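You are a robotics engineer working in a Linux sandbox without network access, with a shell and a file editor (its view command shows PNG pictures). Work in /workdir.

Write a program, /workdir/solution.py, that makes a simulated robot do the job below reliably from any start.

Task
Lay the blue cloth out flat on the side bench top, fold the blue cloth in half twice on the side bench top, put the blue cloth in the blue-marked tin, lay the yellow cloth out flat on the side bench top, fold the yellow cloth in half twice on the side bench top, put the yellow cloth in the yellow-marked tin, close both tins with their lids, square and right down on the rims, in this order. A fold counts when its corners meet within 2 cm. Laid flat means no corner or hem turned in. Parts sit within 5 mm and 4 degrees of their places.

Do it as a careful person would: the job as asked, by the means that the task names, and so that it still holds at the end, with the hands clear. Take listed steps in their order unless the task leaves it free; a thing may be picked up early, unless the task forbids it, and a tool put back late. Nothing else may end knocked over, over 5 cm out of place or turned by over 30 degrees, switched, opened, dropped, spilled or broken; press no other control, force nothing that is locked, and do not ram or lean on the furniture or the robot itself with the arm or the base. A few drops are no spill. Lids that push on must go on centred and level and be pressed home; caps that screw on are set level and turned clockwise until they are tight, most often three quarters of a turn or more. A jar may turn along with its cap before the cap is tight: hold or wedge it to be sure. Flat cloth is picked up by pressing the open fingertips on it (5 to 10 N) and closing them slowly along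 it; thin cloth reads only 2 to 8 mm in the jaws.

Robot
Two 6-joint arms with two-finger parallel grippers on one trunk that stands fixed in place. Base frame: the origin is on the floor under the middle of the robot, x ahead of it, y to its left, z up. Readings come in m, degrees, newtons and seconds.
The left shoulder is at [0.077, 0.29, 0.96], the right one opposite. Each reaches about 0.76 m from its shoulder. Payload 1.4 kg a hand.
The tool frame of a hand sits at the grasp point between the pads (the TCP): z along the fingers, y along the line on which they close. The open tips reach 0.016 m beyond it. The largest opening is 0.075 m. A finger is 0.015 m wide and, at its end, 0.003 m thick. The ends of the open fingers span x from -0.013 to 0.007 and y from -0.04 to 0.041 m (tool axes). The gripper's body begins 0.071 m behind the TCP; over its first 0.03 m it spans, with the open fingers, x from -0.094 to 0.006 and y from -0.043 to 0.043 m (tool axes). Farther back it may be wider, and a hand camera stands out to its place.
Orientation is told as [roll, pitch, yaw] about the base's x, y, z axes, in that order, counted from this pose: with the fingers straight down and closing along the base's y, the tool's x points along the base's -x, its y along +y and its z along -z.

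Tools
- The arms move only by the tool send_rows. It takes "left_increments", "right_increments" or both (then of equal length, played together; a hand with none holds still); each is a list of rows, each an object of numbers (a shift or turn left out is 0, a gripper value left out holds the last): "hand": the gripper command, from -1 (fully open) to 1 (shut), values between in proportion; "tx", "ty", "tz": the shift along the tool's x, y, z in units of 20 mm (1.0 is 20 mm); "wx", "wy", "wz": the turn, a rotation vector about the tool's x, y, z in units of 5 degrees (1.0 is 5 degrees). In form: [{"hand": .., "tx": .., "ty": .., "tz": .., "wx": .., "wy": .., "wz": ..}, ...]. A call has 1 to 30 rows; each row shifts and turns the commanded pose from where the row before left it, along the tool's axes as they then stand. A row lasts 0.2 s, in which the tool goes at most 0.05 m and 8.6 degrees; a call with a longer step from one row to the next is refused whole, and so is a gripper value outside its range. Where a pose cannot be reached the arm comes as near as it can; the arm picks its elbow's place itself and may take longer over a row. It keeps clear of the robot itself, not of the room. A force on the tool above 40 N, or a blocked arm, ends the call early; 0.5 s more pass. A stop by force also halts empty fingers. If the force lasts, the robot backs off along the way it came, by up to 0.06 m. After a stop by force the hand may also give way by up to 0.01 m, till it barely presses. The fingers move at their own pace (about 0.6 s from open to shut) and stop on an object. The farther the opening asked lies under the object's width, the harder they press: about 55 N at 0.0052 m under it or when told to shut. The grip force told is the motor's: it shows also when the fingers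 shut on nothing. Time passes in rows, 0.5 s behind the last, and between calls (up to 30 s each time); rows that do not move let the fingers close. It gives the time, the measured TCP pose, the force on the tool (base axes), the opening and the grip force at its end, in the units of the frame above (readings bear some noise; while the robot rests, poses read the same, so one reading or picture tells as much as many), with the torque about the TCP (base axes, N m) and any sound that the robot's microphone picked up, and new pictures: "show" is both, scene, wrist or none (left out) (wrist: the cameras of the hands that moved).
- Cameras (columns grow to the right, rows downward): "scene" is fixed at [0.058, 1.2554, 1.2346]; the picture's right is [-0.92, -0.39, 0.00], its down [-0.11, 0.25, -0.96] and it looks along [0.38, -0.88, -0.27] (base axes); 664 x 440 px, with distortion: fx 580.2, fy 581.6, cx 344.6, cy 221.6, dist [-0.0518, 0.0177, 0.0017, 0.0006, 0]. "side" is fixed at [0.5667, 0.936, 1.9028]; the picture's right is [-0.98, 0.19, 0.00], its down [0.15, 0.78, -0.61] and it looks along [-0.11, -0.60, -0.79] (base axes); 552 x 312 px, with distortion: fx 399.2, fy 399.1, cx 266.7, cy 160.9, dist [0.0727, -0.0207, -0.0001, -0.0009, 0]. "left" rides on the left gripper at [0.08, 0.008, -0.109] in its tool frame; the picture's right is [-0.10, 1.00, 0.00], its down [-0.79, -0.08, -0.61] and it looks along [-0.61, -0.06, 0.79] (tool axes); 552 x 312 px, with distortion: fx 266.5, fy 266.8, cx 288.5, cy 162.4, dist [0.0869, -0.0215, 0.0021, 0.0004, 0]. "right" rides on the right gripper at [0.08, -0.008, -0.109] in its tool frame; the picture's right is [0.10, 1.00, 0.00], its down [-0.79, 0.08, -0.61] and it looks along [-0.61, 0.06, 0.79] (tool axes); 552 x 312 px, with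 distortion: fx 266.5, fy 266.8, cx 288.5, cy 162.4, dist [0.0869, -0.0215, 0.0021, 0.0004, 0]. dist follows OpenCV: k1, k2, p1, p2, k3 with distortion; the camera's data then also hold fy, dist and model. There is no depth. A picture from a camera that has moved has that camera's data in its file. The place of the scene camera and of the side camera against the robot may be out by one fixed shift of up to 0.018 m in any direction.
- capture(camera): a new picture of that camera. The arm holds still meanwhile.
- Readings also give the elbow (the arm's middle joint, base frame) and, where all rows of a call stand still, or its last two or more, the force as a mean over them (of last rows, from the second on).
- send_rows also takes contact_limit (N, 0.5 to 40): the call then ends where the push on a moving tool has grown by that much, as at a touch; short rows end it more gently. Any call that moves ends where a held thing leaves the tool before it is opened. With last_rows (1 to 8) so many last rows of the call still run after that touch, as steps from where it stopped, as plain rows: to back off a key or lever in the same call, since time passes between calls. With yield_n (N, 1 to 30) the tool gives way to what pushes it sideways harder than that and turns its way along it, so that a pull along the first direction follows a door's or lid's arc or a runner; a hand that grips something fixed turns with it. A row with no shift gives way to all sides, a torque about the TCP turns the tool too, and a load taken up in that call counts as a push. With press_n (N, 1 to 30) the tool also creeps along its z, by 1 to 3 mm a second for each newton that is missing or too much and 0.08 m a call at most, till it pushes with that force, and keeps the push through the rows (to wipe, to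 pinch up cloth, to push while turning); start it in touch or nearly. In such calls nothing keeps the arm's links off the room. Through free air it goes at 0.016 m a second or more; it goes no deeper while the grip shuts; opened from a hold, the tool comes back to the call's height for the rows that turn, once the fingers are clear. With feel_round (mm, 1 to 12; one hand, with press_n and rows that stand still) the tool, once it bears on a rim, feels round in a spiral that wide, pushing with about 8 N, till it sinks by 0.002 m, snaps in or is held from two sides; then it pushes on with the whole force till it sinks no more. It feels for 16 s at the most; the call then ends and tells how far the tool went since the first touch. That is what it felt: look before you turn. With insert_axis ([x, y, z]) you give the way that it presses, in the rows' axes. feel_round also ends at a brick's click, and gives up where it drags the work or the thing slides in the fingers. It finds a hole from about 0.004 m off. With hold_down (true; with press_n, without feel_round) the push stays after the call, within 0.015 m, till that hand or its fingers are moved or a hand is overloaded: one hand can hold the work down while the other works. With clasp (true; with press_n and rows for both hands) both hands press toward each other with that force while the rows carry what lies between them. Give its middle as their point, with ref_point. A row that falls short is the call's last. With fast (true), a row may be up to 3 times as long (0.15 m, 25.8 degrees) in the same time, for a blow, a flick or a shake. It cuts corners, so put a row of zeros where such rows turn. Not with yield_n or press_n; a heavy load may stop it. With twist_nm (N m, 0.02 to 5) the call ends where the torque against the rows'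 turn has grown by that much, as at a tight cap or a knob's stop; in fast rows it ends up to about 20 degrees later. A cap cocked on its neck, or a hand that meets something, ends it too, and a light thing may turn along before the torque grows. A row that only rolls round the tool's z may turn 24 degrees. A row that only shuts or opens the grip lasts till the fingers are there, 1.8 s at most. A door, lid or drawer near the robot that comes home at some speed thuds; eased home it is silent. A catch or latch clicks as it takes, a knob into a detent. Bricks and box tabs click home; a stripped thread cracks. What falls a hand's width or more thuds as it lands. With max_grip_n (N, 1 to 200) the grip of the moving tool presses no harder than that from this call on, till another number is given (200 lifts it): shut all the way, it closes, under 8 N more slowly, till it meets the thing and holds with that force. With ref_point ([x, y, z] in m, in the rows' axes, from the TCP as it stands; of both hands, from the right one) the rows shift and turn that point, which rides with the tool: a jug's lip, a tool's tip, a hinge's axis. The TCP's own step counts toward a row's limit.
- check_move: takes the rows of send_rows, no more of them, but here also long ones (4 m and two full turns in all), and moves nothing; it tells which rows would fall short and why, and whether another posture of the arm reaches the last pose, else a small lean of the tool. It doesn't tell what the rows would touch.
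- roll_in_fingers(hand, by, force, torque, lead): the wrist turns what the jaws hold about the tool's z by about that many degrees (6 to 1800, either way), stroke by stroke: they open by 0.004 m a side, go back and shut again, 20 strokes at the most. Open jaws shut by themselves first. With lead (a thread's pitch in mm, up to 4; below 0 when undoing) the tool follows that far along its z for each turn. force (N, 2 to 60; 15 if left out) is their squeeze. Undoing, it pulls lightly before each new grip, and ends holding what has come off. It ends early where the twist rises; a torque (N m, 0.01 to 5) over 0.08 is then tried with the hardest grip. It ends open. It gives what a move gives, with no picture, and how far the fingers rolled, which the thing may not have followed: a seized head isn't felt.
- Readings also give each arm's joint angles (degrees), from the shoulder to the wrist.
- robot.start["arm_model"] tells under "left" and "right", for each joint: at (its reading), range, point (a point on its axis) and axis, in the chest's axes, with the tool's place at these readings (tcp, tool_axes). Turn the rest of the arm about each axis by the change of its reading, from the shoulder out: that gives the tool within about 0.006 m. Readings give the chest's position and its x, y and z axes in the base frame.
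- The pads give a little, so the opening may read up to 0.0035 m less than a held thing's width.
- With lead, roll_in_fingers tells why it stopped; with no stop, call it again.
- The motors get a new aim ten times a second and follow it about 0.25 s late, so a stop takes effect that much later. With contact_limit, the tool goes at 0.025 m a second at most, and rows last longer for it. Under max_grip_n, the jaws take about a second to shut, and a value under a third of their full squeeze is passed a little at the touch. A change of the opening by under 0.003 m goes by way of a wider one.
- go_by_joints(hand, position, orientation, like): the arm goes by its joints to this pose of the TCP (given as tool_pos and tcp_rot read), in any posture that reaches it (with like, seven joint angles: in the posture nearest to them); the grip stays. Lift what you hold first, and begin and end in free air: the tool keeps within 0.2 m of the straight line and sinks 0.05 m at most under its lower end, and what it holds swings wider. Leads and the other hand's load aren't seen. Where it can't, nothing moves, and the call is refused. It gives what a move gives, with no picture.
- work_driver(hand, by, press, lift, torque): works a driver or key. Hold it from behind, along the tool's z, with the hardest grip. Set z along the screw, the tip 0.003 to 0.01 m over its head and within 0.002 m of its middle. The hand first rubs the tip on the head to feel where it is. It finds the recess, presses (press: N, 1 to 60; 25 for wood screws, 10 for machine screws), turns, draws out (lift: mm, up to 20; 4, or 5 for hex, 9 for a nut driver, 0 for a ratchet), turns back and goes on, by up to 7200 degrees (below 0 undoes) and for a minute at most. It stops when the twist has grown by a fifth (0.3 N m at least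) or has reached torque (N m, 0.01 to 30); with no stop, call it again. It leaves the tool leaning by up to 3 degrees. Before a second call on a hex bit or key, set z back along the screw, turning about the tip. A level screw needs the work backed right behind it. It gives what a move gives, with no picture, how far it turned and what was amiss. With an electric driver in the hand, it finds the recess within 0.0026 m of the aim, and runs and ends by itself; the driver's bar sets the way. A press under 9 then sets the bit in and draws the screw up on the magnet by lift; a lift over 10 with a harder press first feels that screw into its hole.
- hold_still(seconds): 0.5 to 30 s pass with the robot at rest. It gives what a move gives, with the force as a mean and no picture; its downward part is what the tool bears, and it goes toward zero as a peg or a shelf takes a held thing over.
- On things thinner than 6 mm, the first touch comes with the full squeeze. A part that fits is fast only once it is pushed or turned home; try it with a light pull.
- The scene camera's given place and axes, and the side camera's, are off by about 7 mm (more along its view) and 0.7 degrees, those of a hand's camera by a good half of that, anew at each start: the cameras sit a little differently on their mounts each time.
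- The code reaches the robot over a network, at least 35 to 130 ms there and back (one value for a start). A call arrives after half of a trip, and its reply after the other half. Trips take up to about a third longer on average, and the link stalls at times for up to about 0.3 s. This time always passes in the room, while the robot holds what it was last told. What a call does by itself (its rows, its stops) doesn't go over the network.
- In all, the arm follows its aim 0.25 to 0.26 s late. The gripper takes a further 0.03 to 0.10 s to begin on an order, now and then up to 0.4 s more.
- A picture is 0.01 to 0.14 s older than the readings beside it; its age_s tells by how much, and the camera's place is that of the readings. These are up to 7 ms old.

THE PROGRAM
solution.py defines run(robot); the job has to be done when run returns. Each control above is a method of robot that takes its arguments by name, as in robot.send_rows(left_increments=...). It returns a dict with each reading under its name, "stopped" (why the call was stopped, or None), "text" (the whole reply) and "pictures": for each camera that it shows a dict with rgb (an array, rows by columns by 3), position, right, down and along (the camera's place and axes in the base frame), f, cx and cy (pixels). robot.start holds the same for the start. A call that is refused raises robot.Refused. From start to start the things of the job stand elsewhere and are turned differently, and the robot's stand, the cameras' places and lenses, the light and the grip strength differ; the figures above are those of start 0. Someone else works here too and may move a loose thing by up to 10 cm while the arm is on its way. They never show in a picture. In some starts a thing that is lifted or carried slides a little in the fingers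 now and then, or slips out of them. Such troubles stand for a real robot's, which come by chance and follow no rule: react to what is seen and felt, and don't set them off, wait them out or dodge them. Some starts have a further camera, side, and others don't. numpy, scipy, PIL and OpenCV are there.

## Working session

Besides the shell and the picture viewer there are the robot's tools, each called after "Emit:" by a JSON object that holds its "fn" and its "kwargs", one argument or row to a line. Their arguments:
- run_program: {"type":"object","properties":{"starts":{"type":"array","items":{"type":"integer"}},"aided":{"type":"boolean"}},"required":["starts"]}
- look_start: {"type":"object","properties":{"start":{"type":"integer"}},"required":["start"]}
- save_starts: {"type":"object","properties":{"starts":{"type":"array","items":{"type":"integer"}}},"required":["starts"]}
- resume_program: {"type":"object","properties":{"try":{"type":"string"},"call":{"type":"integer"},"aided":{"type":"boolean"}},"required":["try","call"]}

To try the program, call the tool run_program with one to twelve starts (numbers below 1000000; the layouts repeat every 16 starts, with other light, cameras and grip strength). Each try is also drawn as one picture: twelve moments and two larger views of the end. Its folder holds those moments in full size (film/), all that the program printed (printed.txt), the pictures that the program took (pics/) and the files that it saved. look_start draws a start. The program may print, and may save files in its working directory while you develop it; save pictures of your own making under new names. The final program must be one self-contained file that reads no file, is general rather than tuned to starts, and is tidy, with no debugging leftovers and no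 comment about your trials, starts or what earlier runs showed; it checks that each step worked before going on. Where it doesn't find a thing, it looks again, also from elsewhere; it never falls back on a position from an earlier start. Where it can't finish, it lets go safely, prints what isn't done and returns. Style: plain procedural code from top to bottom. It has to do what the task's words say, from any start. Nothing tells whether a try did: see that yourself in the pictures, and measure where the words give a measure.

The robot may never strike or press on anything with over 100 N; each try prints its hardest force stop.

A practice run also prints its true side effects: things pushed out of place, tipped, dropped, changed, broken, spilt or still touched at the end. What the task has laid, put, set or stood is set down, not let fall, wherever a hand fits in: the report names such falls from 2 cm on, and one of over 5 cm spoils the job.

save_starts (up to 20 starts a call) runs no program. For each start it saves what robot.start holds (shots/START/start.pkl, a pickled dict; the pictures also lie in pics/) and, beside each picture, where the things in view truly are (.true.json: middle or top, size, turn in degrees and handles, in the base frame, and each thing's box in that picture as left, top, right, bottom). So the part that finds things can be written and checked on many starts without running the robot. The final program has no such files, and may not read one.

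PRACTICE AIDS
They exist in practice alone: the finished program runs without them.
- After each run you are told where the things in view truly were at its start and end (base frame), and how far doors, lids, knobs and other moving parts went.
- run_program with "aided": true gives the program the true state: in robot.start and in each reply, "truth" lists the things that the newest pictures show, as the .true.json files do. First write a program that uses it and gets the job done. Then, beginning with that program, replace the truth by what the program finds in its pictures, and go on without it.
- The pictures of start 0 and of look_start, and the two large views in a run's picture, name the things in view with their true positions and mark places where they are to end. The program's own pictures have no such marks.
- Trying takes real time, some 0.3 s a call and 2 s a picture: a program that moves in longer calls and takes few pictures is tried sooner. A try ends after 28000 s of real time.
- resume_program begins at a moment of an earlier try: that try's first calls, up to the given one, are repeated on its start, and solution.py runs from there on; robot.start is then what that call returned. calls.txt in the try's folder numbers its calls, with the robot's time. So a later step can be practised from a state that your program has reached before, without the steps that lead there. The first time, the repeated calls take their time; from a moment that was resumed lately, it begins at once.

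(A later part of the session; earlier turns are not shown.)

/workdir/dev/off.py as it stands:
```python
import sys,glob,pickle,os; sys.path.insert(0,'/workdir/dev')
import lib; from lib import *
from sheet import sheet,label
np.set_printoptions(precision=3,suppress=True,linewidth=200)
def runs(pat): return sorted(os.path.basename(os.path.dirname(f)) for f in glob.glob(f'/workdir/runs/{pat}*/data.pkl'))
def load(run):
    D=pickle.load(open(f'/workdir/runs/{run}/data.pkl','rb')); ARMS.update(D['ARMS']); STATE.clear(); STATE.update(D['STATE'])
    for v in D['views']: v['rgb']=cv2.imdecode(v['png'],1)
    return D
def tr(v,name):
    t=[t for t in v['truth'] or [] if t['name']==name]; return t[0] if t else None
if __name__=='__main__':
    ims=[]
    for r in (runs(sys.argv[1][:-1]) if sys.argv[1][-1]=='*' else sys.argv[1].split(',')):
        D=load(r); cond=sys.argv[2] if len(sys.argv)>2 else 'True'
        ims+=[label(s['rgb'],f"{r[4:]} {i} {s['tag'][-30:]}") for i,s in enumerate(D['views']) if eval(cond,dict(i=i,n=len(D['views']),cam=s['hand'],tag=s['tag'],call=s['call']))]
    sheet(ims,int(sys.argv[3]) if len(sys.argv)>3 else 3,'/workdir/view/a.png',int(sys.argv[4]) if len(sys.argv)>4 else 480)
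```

```bash
cd /workdir; tail -n 40 runs/007*/log.txt | grep -v "'at'" | cut -c1-200; python3 dev/shapes.py '007*' True 5
```

```text
==> runs/007_start0/log.txt <==
[60 102s 113r] calibrated on 1228 sightings, misfit 0.19, bench top at 0.730
[66 136s 128r] bench 0.26493320358461464 0.788933203584615 {'blue': array([0.38, 0.29]), 'yellow': array([0.637, 0.309])}
[67 137s 129r] MARK cal 67
[74 148s 137r] state open 0.29 top 41 sides [ 62.  71.  79. 124.] diag [150.  60.] z [ 3.  1. 12.  1.] gaps [0.075, 0.075]
[74 148s 137r] area 0.27619791666666665
[75 150s 137r] MARK state 75
[76 150s 138r]    true corner 3 off 6 mm z 1
[94 193s 220r]    true corner 1 off 5 mm z 1
[101 213s 263r] taut at 0.23701927742563397 [4.06, -1.5, 1.3] [-0.89, -0.01, -1.49]
[102 213s 264r] taut open 0.33 top 307 sides [178. 167. 174. 207.] diag [111. 233.] z [161. 281. 146. 280.] gaps [0.0016, 0.002]
[103 218s 277r] done True
[104 218s 278r] laid open 0.51 top 32 sides [224. 219.  99. 145.] diag [192. 244.] z [4. 9. 1. 1.] gaps [0.0016, 0.002]
[115 236s 293r] state open 0.53 top 30 sides [228. 231. 118. 150.] diag [192. 267.] z [4. 1. 1. 1.] gaps [0.075, 0.075]
[115 236s 293r] area 0.5087847222222223
[116 238s 294r] MARK state 116
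[117 238s 294r]    true corner 0 off 3 mm z 4
[122 247s 302r] done False
[123 247s 303r] laid open 0.55 top 27 sides [226. 230. 124. 152.] diag [201. 273.] z [12.  1.  1.  1.] gaps [0.0, 0.075]
[135 264s 322r] state open 0.56 top 28 sides [227. 233. 123. 152.] diag [202. 272.] z [3. 1. 1. 1.] gaps [0.0749, 0.0746]
[135 264s 322r] area 0.5376562500000001
[136 266s 323r] MARK state 136
[137 266s 323r]    true corner 2 off 2 mm z 1
[160 328s 448r] done False
[161 328s 450r] laid open 0.28 top 48 sides [157. 147.  79. 131.] diag [ 69. 155.] z [1. 1. 1. 1.] gaps [0.0013, 0.0746]
[162 328s 454r]    >> right hand out of reach, approached as far as the arm can: row 5 (row 5: the arm would meet the other arm; short by 0.01 m and 3.0 degrees)
[173 357s 496r] state open 0.29 top 47 sides [157. 149.  79. 132.] diag [ 71. 158.] z [1. 1. 1. 1.] gaps [0.075, 0.0745]
[173 357s 496r] area 0.24420138888888887
[174 359s 497r] MARK state 174

==> runs/007_start2/log.txt <==
[60 93s 109r] calibrated on 1231 sightings, misfit 0.19, bench top at 0.731
[67 140s 133r] bench 0.21170017382911016 0.7317001738291107 {'blue': array([0.296, 0.207]), 'yellow': array([0.535, 0.351])}
[68 142s 133r] MARK cal 68
[75 151s 141r] state open 0.42 top 50 sides [ 93.  94. 181. 205.] diag [270.  82.] z [1. 1. 1. 3.] gaps [0.0749, 0.0749]
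[75 151s 141r] area 0.40413194444444445
[76 153s 141r] MARK state 76
[77 153s 142r]    true corner 2 off 2 mm z 1
[85 169s 177r]    >> left hand out of reach, approached as far as the arm can: row 11 (row 11: the arm would meet the other arm; short by 0.01 m and 2.0 degrees)
[86 172s 179r]    >> left hand out of reach, approached as far as the arm can: row 1 (row 1: the arm would meet the other arm; short by 0.029 m and 6.0 degrees)
[101 203s 238r] done False
[102 203s 239r] laid open 0.21 top 219 sides [146.  87. 159. 186.] diag [234.  80.] z [  1.  43. 185.  11.] gaps [0.0018, 0.0749]
[114 227s 267r] state open 0.29 top 39 sides [148.  85.  77.  81.] diag [146.  65.] z [ 1.  1. 14.  0.] gaps [0.0749, 0.0749]
[114 227s 267r] area 0.26055555555555554
[115 228s 267r] MARK state 115
[116 228s 268r]    true corner 0 off 3 mm z 1
[133 272s 372r]    >> right hand out of reach, approached as far as the arm can: row 9 (row 9: the arm would meet the robot's body; short by 0.024 m and 5.0 degrees)
[136 276s 377r] done False
[137 276s 379r] laid open 0.25 top 218 sides [205. 188. 210. 208.] diag [265.  27.] z [201.  24.   5.   2.] gaps [0.0018, 0.0749]
[138 276s 382r]    >> right hand out of reach, approached as far as the arm can: row 4 (row 4: the arm would meet the robot's body; short by 0.016 m and 5.0 degrees)
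[157 304s 404r] state open 0.32 top 70 sides [ 78.  90. 214. 200.] diag [154.  15.] z [1. 1. 2. 1.] gaps [0.0749, 0.0749]
[157 304s 404r] area 0.29071180555555554
[158 305s 404r] MARK state 158
[159 305s 405r]    true corner 2 off 2 mm z 2
[178 348s 498r]    true corner 3 off 11 mm z 1
[183 355s 518r] done False
[184 355s 519r] laid open 0.17 top 215 sides [105. 130. 212. 214.] diag [236.  26.] z [ 14.   3. 214.   2.] gaps [0.0016, 0.0341]
[200 382s 556r] state open 0.28 top 33 sides [ 88. 132.  31.  58.] diag [139.  45.] z [13.  0. 28.  1.] gaps [0.0746, 0.0749]
[200 382s 556r] area 0.2583333333333333
[201 383s 557r] MARK state 201

==> runs/007_start4/log.txt <==
[89 151s 151r] done False
[90 151s 152r] laid open 0.3 top 45 sides [ 32.  78.  85. 128.] diag [158.  53.] z [ 1.  1. 16.  1.] gaps [0.0, 0.075]
[96 159s 156r]    >> left hand out of reach, approached as far as the arm can: row 1 (row 1: the arm would meet the robot's body; short by 0.011 m and 5.0 degrees)
[100 161s 159r]    >> left hand out of reach, approached as far as the arm can: row 5 (row 5: the arm would meet the robot's body; short by 0.014 m and 5.0 degrees)
[102 163s 161r] state open 0.3 top 45 sides [ 32.  78.  85. 128.] diag [158.  53.] z [ 1.  1. 16.  1.] gaps [0.075, 0.075]
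[102 163s 161r] area 0.29388888888888887
[103 164s 161r] MARK state 103
[104 164s 162r]    true corner 0 off 10 mm z 1
[105 164s 163r]    >> left hand out of reach, approached as far as the arm can: row 2 (row 2: the arm would meet the robot's body; short by 0.007 m and 7.0 degrees)
[106 166s 163r]    >> left hand out of reach, approached as far as the arm can: row 1 (row 1: the arm would meet the robot's body; short by 0.013 m and 7.0 degrees)
[108 166s 165r]    >> left hand out of reach, approached as far as the arm can: row 1 (row 1: the arm would meet the robot's body; short by 0.014 m and 7.0 degrees)
[109 167s 166r]    >> left hand out of reach, approached as far as the arm can: row 1 (row 1: the arm would meet the robot's body; short by 0.015 m and 7.0 degrees)
[110 168s 166r]    >> left hand out of reach, approached as far as the arm can: row 1 (row 1: the arm would meet the robot's body; short by 0.013 m and 7.0 degrees)
[111 169s 167r]    >> left hand out of reach, approached as far as the arm can: row 1 (row 1: the arm would meet the robot's body; short by 0.013 m and 7.0 degrees)
[112 170s 168r]    >> left hand out of reach, approached as far as the arm can: row 1 (row 1: the arm would meet the robot's body; short by 0.014 m and 8.0 degrees)
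[113 170s 168r]    >> left hand out of reach, approached as far as the arm can: row 1 (row 1: the arm would meet the robot's body; short by 0.039 m and 3.0 degrees)
[113 171s 168r] done False
[114 171s 169r] laid open 0.3 top 45 sides [ 32.  78.  85. 128.] diag [158.  53.] z [ 1.  1. 16.  1.] gaps [0.0, 0.075]
[120 179s 174r]    >> left hand out of reach, approached as far as the arm can: row 1 (row 1: the arm would meet the robot's body; short by 0.005 m and 2.0 degrees)
[124 182s 177r]    >> left hand out of reach, approached as far as the arm can: row 5 (row 5: the arm would meet the robot's body; short by 0.006 m and 2.0 degrees)
[126 184s 178r] state open 0.3 top 45 sides [ 32.  78.  85. 128.] diag [158.  53.] z [ 1.  1. 16.  1.] gaps [0.0748, 0.075]
[126 184s 178r] area 0.2946006944444444
[127 185s 179r] MARK state 127
[128 185s 179r]    true corner 0 off 10 mm z 1
[129 185s 180r]    >> left hand out of reach, approached as far as the arm can: row 3 (row 3: the arm would meet the robot's body; short by 0.007 m and 7.0 degrees)
[130 186s 181r]    >> left hand out of reach, approached as far as the arm can: row 1 (row 1: the arm would meet the robot's body; short by 0.015 m and 7.0 degrees)
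[132 187s 182r]    >> left hand out of reach, approached as far as the arm can: row 1 (row 1: the arm would meet the robot's body; short by 0.013 m and 7.0 degrees)
[133 188s 183r]    >> left hand out of reach, approached as far as the arm can: row 1 (row 1: the arm would meet the robot's body; short by 0.014 m and 7.0 degrees)
[134 189s 184r]    >> left hand out of reach, approached as far as the arm can: row 1 (row 1: the arm would meet the robot's body; short by 0.014 m and 7.0 degrees)
[135 190s 185r]    >> left hand out of reach, approached as far as the arm can: row 1 (row 1: the arm would meet the robot's body; short by 0.014 m and 7.0 degrees)
[136 190s 185r]    >> left hand out of reach, approached as far as the arm can: row 1 (row 1: the arm would meet the robot's body; short by 0.013 m and 7.0 degrees)
[137 191s 186r]    >> left hand out of reach, approached as far as the arm can: row 1 (row 1: the arm would meet the robot's body; short by 0.038 m and 3.0 degrees)
[137 192s 186r] done False
[138 192s 187r] laid open 0.3 top 45 sides [ 32.  78.  85. 128.] diag [158.  53.] z [ 1.  1. 16.  1.] gaps [0.0, 0.075]
[148 204s 196r]    >> left hand out of reach, approached as far as the arm can: row 5 (row 5: the arm would meet the robot's body; short by 0.012 m and 4.0 degrees)
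[150 206s 197r] state open 0.3 top 45 sides [ 32.  78.  85. 128.] diag [158.  53.] z [ 1.  1. 16.  1.] gaps [0.075, 0.0746]
[150 206s 197r] area 0.2883333333333333
[151 207s 198r] MARK state 151

==> runs/007_start6/log.txt <==
[60 97s 112r] calibrated on 1238 sightings, misfit 0.30, bench top at 0.726
[66 134s 131r] bench 0.2809714515343779 0.7929714515343784 {'blue': array([0.381, 0.222]), 'yellow': array([0.587, 0.177])}
[67 135s 131r] MARK cal 67
[74 145s 139r] state open 0.31 top 45 sides [ 34.  76.  49. 102.] diag [118.  68.] z [ 1.  1. 27.  1.] gaps [0.075, 0.075]
[74 145s 139r] area 0.30710069444444443
[75 146s 140r] MARK state 75
[76 146s 141r]    true corner 3 off 5 mm z 1
[81 156s 155r] done False
[82 156s 156r] laid open 0.3 top 37 sides [ 15.  72.  46. 106.] diag [113.  69.] z [1. 1. 4. 1.] gaps [0.0, 0.075]
[94 175s 177r] state open 0.33 top 37 sides [ 30.  73.  52. 107.] diag [119.  72.] z [1. 1. 3. 1.] gaps [0.075, 0.075]
[94 175s 177r] area 0.3288888888888889
[95 176s 178r] MARK state 95
[96 176s 179r]    true corner 0 off 6 mm z 1
[115 221s 257r] done False
[116 221s 258r] laid open 0.24 top 221 sides [192. 180. 203. 144.] diag [254.  60.] z [213.  39.  25.  25.] gaps [0.0017, 0.075]
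[117 221s 262r]    >> right hand out of reach, approached as far as the arm can: row 5 (row 5: the arm would meet the robot's body; short by 0.022 m and 5.0 degrees)
[136 261s 289r] state open 0.34 top -674 sides [159. 162. 169. 119.] diag [239.  53.] z [-729. -730. -720. -729.] gaps [0.0749, 0.0749]
[136 261s 289r] Traceback (most recent call last):
  File "solution.py", line 1112, in run
    try: _run(Rec(robot))
         ~~~~^^^^^^^^^^^^
  File "solution.py", line 1102, in run
    shape=survey_cloth(colour,'left',STATE['cloths'][colour]); t=DEV('state'); print('area',shape['area']/CLOTH**2); mark('state')
                                                                                            ~~~~~^^^^^^^^
TypeError: 'NoneType' object is not subscriptable
```

```bash
cd /workdir; ls -la . dev runs; wc -l dev/*.py
```

```text
.:
total 92
drwxr-xr-x  8 agent agent  4096 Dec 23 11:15 .
drwxr-xr-x 22 root  root   4096 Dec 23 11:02 ..
drwxr-xr-x  3 agent agent  4096 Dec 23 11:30 dev
drwxr-xr-x  2 agent agent  4096 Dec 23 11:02 pics
drwxr-xr-x 17 agent agent  4096 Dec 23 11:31 runs
drwxr-xr-x 18 agent agent  4096 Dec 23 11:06 shots
-rw-r--r--  1 agent agent 54867 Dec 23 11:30 solution.py
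drwxr-xr-x  3 agent agent  4096 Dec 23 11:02 start0
drwxr-xr-x  2 agent agent  4096 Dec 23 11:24 view

dev:
total 184
drwxr-xr-x 3 agent agent  4096 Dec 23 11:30 .
drwxr-xr-x 8 agent agent  4096 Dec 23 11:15 ..
drwxr-xr-x 2 agent agent  4096 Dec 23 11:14 __pycache__
-rw-r--r-- 1 agent agent  6013 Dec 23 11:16 ba.py
-rw-r--r-- 1 agent agent   578 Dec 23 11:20 build.py
-rw-r--r-- 1 agent agent  3324 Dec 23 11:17 fit.py
-rw-r--r-- 1 agent agent  5467 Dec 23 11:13 kin.py
-rw-r--r-- 1 agent agent 49533 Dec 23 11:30 lib.py
-rw-r--r-- 1 agent agent  1114 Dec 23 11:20 off.py
-rw-r--r-- 1 agent agent 14197 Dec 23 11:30 p1_arm.py
-rw-r--r-- 1 agent agent 15822 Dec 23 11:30 p2_vision.py
-rw-r--r-- 1 agent agent 19514 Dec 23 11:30 p3_cloth.py
-rw-r--r-- 1 agent agent  4538 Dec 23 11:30 rec.py
-rw-r--r-- 1 agent agent  1946 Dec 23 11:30 shapes.py
-rw-r--r-- 1 agent agent  1068 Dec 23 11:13 sheet.py
-rw-r--r-- 1 agent agent   587 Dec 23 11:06 summ.py
-rw-r--r-- 1 agent agent   734 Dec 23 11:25 t_cal.py
-rw-r--r-- 1 agent agent  1074 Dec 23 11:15 vis.py
-rw-r--r-- 1 agent agent  1553 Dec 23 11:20 x_cal.py
-rw-r--r-- 1 agent agent   822 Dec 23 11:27 x_dyn.py
-rw-r--r-- 1 agent agent   614 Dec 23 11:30 x_flat.py

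runs:
total 68
drwxr-xr-x 17 agent agent 4096 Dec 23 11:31 .
drwxr-xr-x  8 agent agent 4096 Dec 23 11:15 ..
drwxr-xr-x  4 agent agent 4096 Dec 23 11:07 002_start0
drwxr-xr-x  4 agent agent 4096 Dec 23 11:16 003_start2
drwxr-xr-x  4 agent agent 4096 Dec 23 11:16 003_start7
drwxr-xr-x  4 agent agent 4096 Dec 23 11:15 004_start2
drwxr-xr-x  4 agent agent 4096 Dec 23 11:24 005_start0
drwxr-xr-x  4 agent agent 4096 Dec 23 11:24 005_start1
drwxr-xr-x  4 agent agent 4096 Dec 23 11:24 005_start15
drwxr-xr-x  4 agent agent 4096 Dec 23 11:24 005_start3
drwxr-xr-x  4 agent agent 4096 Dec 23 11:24 005_start4
drwxr-xr-x  4 agent agent 4096 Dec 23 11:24 005_start6
drwxr-xr-x  4 agent agent 4096 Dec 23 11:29 006_start1
drwxr-xr-x  4 agent agent 4096 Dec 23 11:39 007_start0
drwxr-xr-x  4 agent agent 4096 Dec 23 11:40 007_start2
drwxr-xr-x  4 agent agent 4096 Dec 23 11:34 007_start4
drwxr-xr-x  4 agent agent 4096 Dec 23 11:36 007_start6
    79 dev/ba.py
    13 dev/build.py
    43 dev/fit.py
    95 dev/kin.py
  1028 dev/lib.py
    17 dev/off.py
   321 dev/p1_arm.py
   313 dev/p2_vision.py
   394 dev/p3_cloth.py
    68 dev/rec.py
    25 dev/shapes.py
    15 dev/sheet.py
    12 dev/summ.py
    11 dev/t_cal.py
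    17 dev/vis.py
    25 dev/x_cal.py
    14 dev/x_dyn.py
    12 dev/x_flat.py
  2502 total
```

```bash
cd /workdir; cat dev/p1_arm.py
```

```text
"""Lay out two cloths, fold each twice, put each in its tin and close the tins.

A pose is (position, rotation matrix) of a tool in the base frame. Lengths are in
metres and angles in radians.
"""
import itertools

import cv2
import numpy as np
from scipy import ndimage
from scipy.optimize import least_squares
from scipy.spatial.transform import Rotation

DEG = np.pi / 180
HANDS = ("left", "right")
OTHER = {"left": "right", "right": "left"}
SIDE = {"left": 1, "right": -1}
COLOURS = ("blue", "yellow")
UP = np.array([0.0, 0.0, 1.0])
FINGERS_DOWN = np.diag([-1.0, 1.0, -1.0])
OPEN = 0.075

# Joints: heading, shoulder, elbow, wrist pitch, wrist swing, roll.
JOINT_LOW = np.array([-140, -60, 42, -70, -84, -113]) * DEG  # a straighter elbow follows badly
JOINT_HIGH = np.array([140, 112, 155, 99, 84, 113]) * DEG
JOINT_FRICTION = np.array([0.3, 1.3, 0.75, 0.55, 0.55, 0.65]) * DEG
JOINT_PLAY = np.array([0.16, 0.08, 0.03, 0.03, 0.12, 0.15]) * DEG
JOINT_SAG = 0.07 * DEG  # per N m

# Balls (tool x, y, z, radius) that enclose a gripper with its camera.
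HAND_BALLS = np.array([[-0.004, 0, 0.0, 0.018], [-0.022, 0, -0.04, 0.036], [-0.044, 0, -0.088, 0.06],
                       [-0.044, 0, -0.14, 0.042], [0.087, 0, -0.119, 0.022], [0.03, 0, -0.12, 0.02]])

ARMS = {}   # per hand: geometry, calibration and the state of its command
STATE = {}  # the robot, its last reply and what is known of the bench


# ---------------------------------------------------------------- geometry

def turn(vector):
    return cv2.Rodrigues(np.asarray(vector, float))[0]


def turn_of(matrix):
    return Rotation.from_matrix(matrix).as_rotvec()


def unit(vector):
    return vector / max(np.linalg.norm(vector), 1e-9)


def distance(a, b):
    return float(np.linalg.norm(np.asarray(a)[:2] - np.asarray(b)[:2]))


def heading(vector):
    return float(np.arctan2(vector[1], vector[0]))


def toward(angle):
    return np.array([np.cos(angle), np.sin(angle)])


def wrap(angle, period=2 * np.pi):
    return (angle + period / 2) % period - period / 2


def above(point, height):
    """The point at this height over the bench top."""
    return np.array([point[0], point[1], STATE["bench_z"] + height])


def attitude(yaw, lean=0.0, lean_to=None):
    """Tool rotation: the camera faces yaw and the fingers point lean off the vertical toward lean_to."""
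    lean_to = yaw if lean_to is None else lean_to
    return turn(lean * np.array([np.sin(lean_to), -np.cos(lean_to), 0])) @ turn(yaw * UP) @ FINGERS_DOWN


# ---------------------------------------------------------------- arm model

def read_pose(reply, hand):
    rotation = Rotation.from_euler("xyz", reply[hand + "_tcp_rot"], degrees=True).as_matrix()
    return np.array(reply[hand + "_tool_pos"]), rotation @ FINGERS_DOWN


def set_up(robot):
    STATE.clear()
    STATE.update(robot=robot, reply=robot.start, bench_z=robot.start["chest position"][2] - 0.23)
    for hand in HANDS:
        model = robot.start["arm_model"][hand]
        point, axis = np.array(model["point"]), np.array(model["axis"])
        wrist = point[5] + axis[5] * ((point[6] - point[5]) @ axis[5])
        ARMS[hand] = dict(
            base=np.r_[point[0][:2], point[1][2]] + robot.start["chest position"],
            links=[distance(point[1], point[0]), np.linalg.norm(point[3] - point[1]),
                   np.linalg.norm(point[4] - point[3]), np.linalg.norm(wrist - point[4])],
            tcp=np.array(model["tool_axes"]) @ (model["tcp"] - wrist),
            offset=np.zeros(6), shift=np.zeros(3), lens_shift=np.zeros(3), lens_turn=np.zeros(3),
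            command=read_pose(robot.start, hand), bias=np.zeros(6), going=np.zeros(6), gap=OPEN)
        ARMS[hand]["joints"] = solve(hand, ARMS[hand]["command"])


def chain(hand, joints):
    """Places of shoulder, elbow and both wrist joints, and the tool's pose, of the ideal arm."""
    arm = ARMS[hand]
    frame = turn(joints[0] * UP)
    places = [arm["base"] + frame[:, 0] * arm["links"][0]]
    for k in (1, 2, 3):
        frame = frame @ turn([0, joints[k], 0])
        places.append(places[-1] + frame[:, 2] * arm["links"][k])
    frame = frame @ turn([joints[4], 0, 0]) @ turn(joints[5] * UP)
    return np.array(places), (places[-1] + frame @ arm["tcp"], frame)


def solve(hand, pose):
    """Joint angles of the ideal arm for a pose; the elbow is straight where the pose is too far."""
    arm = ARMS[hand]
    out, upper, fore, drop = arm["links"]
    wrist = pose[0] - pose[1] @ arm["tcp"] - arm["base"]
    local = turn(-heading(wrist) * UP) @ pose[1]
    pitch = np.arctan2(local[0, 2], local[2, 2]) % (2 * np.pi)
    r, z = np.hypot(wrist[0], wrist[1]) - out - drop * np.sin(pitch), wrist[2] - drop * np.cos(pitch)
    bend = np.arccos(np.clip((r * r + z * z - upper ** 2 - fore ** 2) / (2 * upper * fore), -1, 1))
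    lift = np.arctan2(r, z) - np.arctan2(fore * np.sin(bend), upper + fore * np.cos(bend))
    return np.array([heading(wrist), lift, bend, pitch - lift - bend,
                     -np.arcsin(np.clip(local[1, 2], -1, 1)), np.arctan2(local[1, 0], local[1, 1])])


def sag(hand, joints):
    """How far the pitch joints give under the arm's own weight."""
    reach = np.array(ARMS[hand]["links"][1:]) * np.sin(np.cumsum(joints[1:4])) * [31, 19, 23]
    return JOINT_SAG * np.r_[0, np.cumsum(reach[::-1])[::-1], 0, 0]


def true_pose(hand, joints, going):
    """Where the tool really is at these joint readings, by the calibration."""
    arm = ARMS[hand]
    position, rotation = chain(hand, joints + arm["offset"] + sag(hand, joints) - JOINT_PLAY * going)[1]
    return position + arm["shift"], rotation


def joints_for(hand, pose):
    """The joint readings at which the tool really is at this pose."""
    joints = solve(hand, (pose[0] - ARMS[hand]["shift"], pose[1])) - ARMS[hand]["offset"]
    return joints - sag(hand, joints)


def measured(hand):
    return true_pose(hand, solve(hand, read_pose(STATE["reply"], hand)), ARMS[hand]["going"])


def aimed(hand):
    """The pose that the next path starts from: the measured one, or the aim of a tool that presses."""
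    return true_pose(hand, ARMS[hand]["joints"], ARMS[hand]["going"])


def leeway(hand, pose):
    """The smallest angle by which a joint stays inside its range at this pose."""
    joints = joints_for(hand, pose)
    return min((joints - JOINT_LOW).min(), (JOINT_HIGH - joints).min())


def balls(hand, pose):
    """Centres and radii of balls that enclose the gripper, wrist and forearm."""
    places = chain(hand, solve(hand, pose))[0]
    motor = places[3] + np.r_[unit((places[3] - places[0])[:2]) * 0.05, 0]
    centres = np.vstack([pose[0] + HAND_BALLS[:, :3] @ pose[1].T, motor, places[3], places[2],
                         0.7 * places[2] + 0.3 * places[1], 0.4 * places[2] + 0.6 * places[1], places[1]])
    return centres, np.r_[HAND_BALLS[:, 3], 0.045, 0.045, 0.05, 0.04, 0.04, 0.06]


def clearance(poses):
    """The room between the two arms; a hand that is not named stays where it is."""
    (a, ra), (b, rb) = (balls(hand, poses.get(hand) or aimed(hand)) for hand in HANDS)
    return (np.linalg.norm(a[:, None] - b, axis=2) - ra[:, None] - rb).min()


# ---------------------------------------------------------------- motion

def steps_between(a, b, stride, swing=6 * DEG):
    return int(np.ceil(max(np.linalg.norm(b[0] - a[0]) / stride, np.linalg.norm(turn_of(a[1].T @ b[1])) / swing, 1)))


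def straight(a, b, count):
    """count poses from a (left out) to b."""
    swing = turn_of(a[1].T @ b[1])
    return [(a[0] + (b[0] - a[0]) * k / count, a[1] @ turn(swing * k / count)) for k in range(1, count + 1)]


def command_for(hand, pose):
    """The command that takes the tool on to pose; every joint is led by its friction."""
    arm = ARMS[hand]
    joints = joints_for(hand, pose)
    change = joints + JOINT_PLAY * arm["going"] - arm["joints"]
    arm["going"] = np.clip(arm["going"] + change / (0.12 * DEG), -1, 1)
    arm["joints"] = joints + JOINT_PLAY * arm["going"]
    led = arm["joints"] + arm["bias"] + JOINT_FRICTION * arm["going"]
    return chain(hand, np.clip(led, JOINT_LOW - np.array([2, 2, 25, 2, 2, 2]) * DEG, JOINT_HIGH + 2 * DEG))[1]


def row_to(hand, command, gap):
    position, rotation = ARMS[hand]["command"]
    values = np.r_[rotation.T @ (command[0] - position) / 0.02, turn_of(rotation.T @ command[1]) / (5 * DEG),
                   np.clip(1 - 2 * gap / OPEN, -1, 1)]
    ARMS[hand].update(command=command, gap=gap)
    return dict(zip(("tx", "ty", "tz", "wx", "wy", "wz", "hand"), map(float, values)))


def take_reading(hand):
    """Learn how far the resting arm lies off its command; start afresh if the command was cut short."""
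    arm = ARMS[hand]
    pose = read_pose(STATE["reply"], hand)
    arm["joints"] = solve(hand, pose)
    arm["bias"] = solve(hand, arm["command"]) - arm["joints"] - JOINT_FRICTION * arm["going"]
    if STATE["reply"]["stopped"] or np.abs(arm["bias"]).max() > 6 * DEG:
        arm.update(command=pose, bias=np.zeros(6), going=np.zeros(6), adrift=True)


def play(paths, gaps=None, rest=0, free=True, **options):
    """Run the hands along paths of poses, one pose a row. gaps: an opening, or one for each pose.

    free says that nothing holds the tools back at the end. Returns False if the robot stopped early.
    """
    count = max(len(path) for path in paths.values())
    rows = {hand: [] for hand in paths}
    for k in range(count + rest):
        commands = {hand: command_for(hand, path[min(k, len(path) - 1)]) for hand, path in paths.items()}
        parts = max(steps_between(ARMS[hand]["command"], commands[hand], 0.049, 8.4 * DEG) for hand in paths)
        for hand in paths:
            gap = np.atleast_1d((gaps or {}).get(hand, ARMS[hand]["gap"]))
            for part in straight(ARMS[hand]["command"], commands[hand], parts):
                rows[hand].append(row_to(hand, part, gap[min(k, len(gap) - 1)]))
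    for first in range(0, len(next(iter(rows.values()))), 30):
        batch = {hand + "_increments": rows[hand][first:first + 30] for hand in paths}
        STATE["reply"] = STATE["robot"].send_rows(**batch, **options)
        if STATE["reply"]["stopped"]:
            print("stopped:", STATE["reply"]["stopped"])
            break
    if free or STATE["reply"]["stopped"]:
        for hand in paths:
            take_reading(hand)
    return not STATE["reply"]["stopped"]


def move(goals, stride=0.035, **options):
    """Move the tools in straight lines; they arrive together."""
    count = max(steps_between(aimed(hand), goal, stride) for hand, goal in goals.items())
    return play({hand: straight(aimed(hand), goal, count) for hand, goal in goals.items()}, **options)


def settle(goals, within=0.001):
    """Correct what friction has left of the way to the goals."""
    for _ in range(3):
        off = {hand: goal for hand, goal in goals.items() if steps_between(measured(hand), goal, within, within * 8) > 1}
        if not off:
            break
        move(off, rest=2)


def rise(hands, height, **options):
    """Lift the tools straight up to at least this height over the bench, leaning as the wrists need it."""
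    goals = {}
    for hand in hands:
        position, rotation = measured(hand)
        if position[2] < STATE["bench_z"] + height - 0.005:
            goals[hand] = within_reach(hand, (above(position, height), rotation))
    return move(goals, **options) if goals else True


def within_reach(hand, pose):
    """The pose, with the fingers leaning away from the shoulder as far as is needed to reach it."""
    out = heading(pose[0] - ARMS[hand]["base"])
    axis = np.array([np.sin(out), -np.cos(out), 0])
    leaning = [(pose[0], turn(axis * lean * DEG) @ pose[1]) for lean in range(0, 80, 2)]
    return next((p for p in leaning if leeway(hand, p) > DEG), None) or max(leaning, key=lambda p: leeway(hand, p))


def joint_path(hand, goal):
    """Poses along an even turn of all joints to goal, kept above the lower of its two ends."""
    first, last = joints_for(hand, aimed(hand)), joints_for(hand, goal)
    count = max(steps_between(aimed(hand), goal, 0.04, 7 * DEG), int(np.abs(last - first).max() / (9 * DEG)))
    floor = min(aimed(hand)[0][2], goal[0][2])
    path = [true_pose(hand, first + (last - first) * k / count, 0) for k in range(1, count + 1)]
    return [pose if pose[0][2] > floor - 0.003 else within_reach(hand, (np.r_[pose[0][:2], floor], pose[1]))
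            for pose in path]


def rest_pose(hand):
    base = ARMS[hand]["base"]
    return base + [0.26, SIDE[hand] * 0.1, -0.01], attitude(SIDE[hand] * 10 * DEG, 8 * DEG)


def travel(goals, **options):
    """Go through free air to the goals; the other hand makes way if it has to."""
    rise(goals, 0.075)
    paths = {hand: joint_path(hand, goal) for hand, goal in goals.items()}
    count = max(len(path) for path in paths.values())
    room = min(clearance({hand: path[min(k, len(path) - 1)] for hand, path in paths.items()}) for k in range(count))
    if room < min(0.02, clearance({}) - 0.002) and (len(goals) == 1 or room < clearance(goals) - 0.002):
        away = list(goals) if len(goals) == 2 else [OTHER[hand] for hand in goals]
        rise(away, 0.075)
        play({hand: joint_path(hand, rest_pose(hand)) for hand in away})
        paths = {hand: joint_path(hand, goal) for hand, goal in goals.items()}
    return play(paths, **options)


def park(hands=HANDS):
    """Take open hands out of the way; an arm whose command was cut short gets a known one again."""
    travel({hand: rest_pose(hand) for hand in hands}, gaps={hand: OPEN for hand in hands})
    for hand in hands:
        if ARMS[hand].pop("adrift", False):
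            position, rotation = rest_pose(hand)
            angles = Rotation.from_matrix(rotation @ FINGERS_DOWN).as_euler("xyz", degrees=True)
            try:
                STATE["reply"] = STATE["robot"].go_by_joints(hand=hand, position=position.tolist(),
                                                             orientation=angles.tolist())
            except STATE["robot"].Refused:
                continue
            ARMS[hand].update(command=(position, rotation), going=np.zeros(6))
            take_reading(hand)
```

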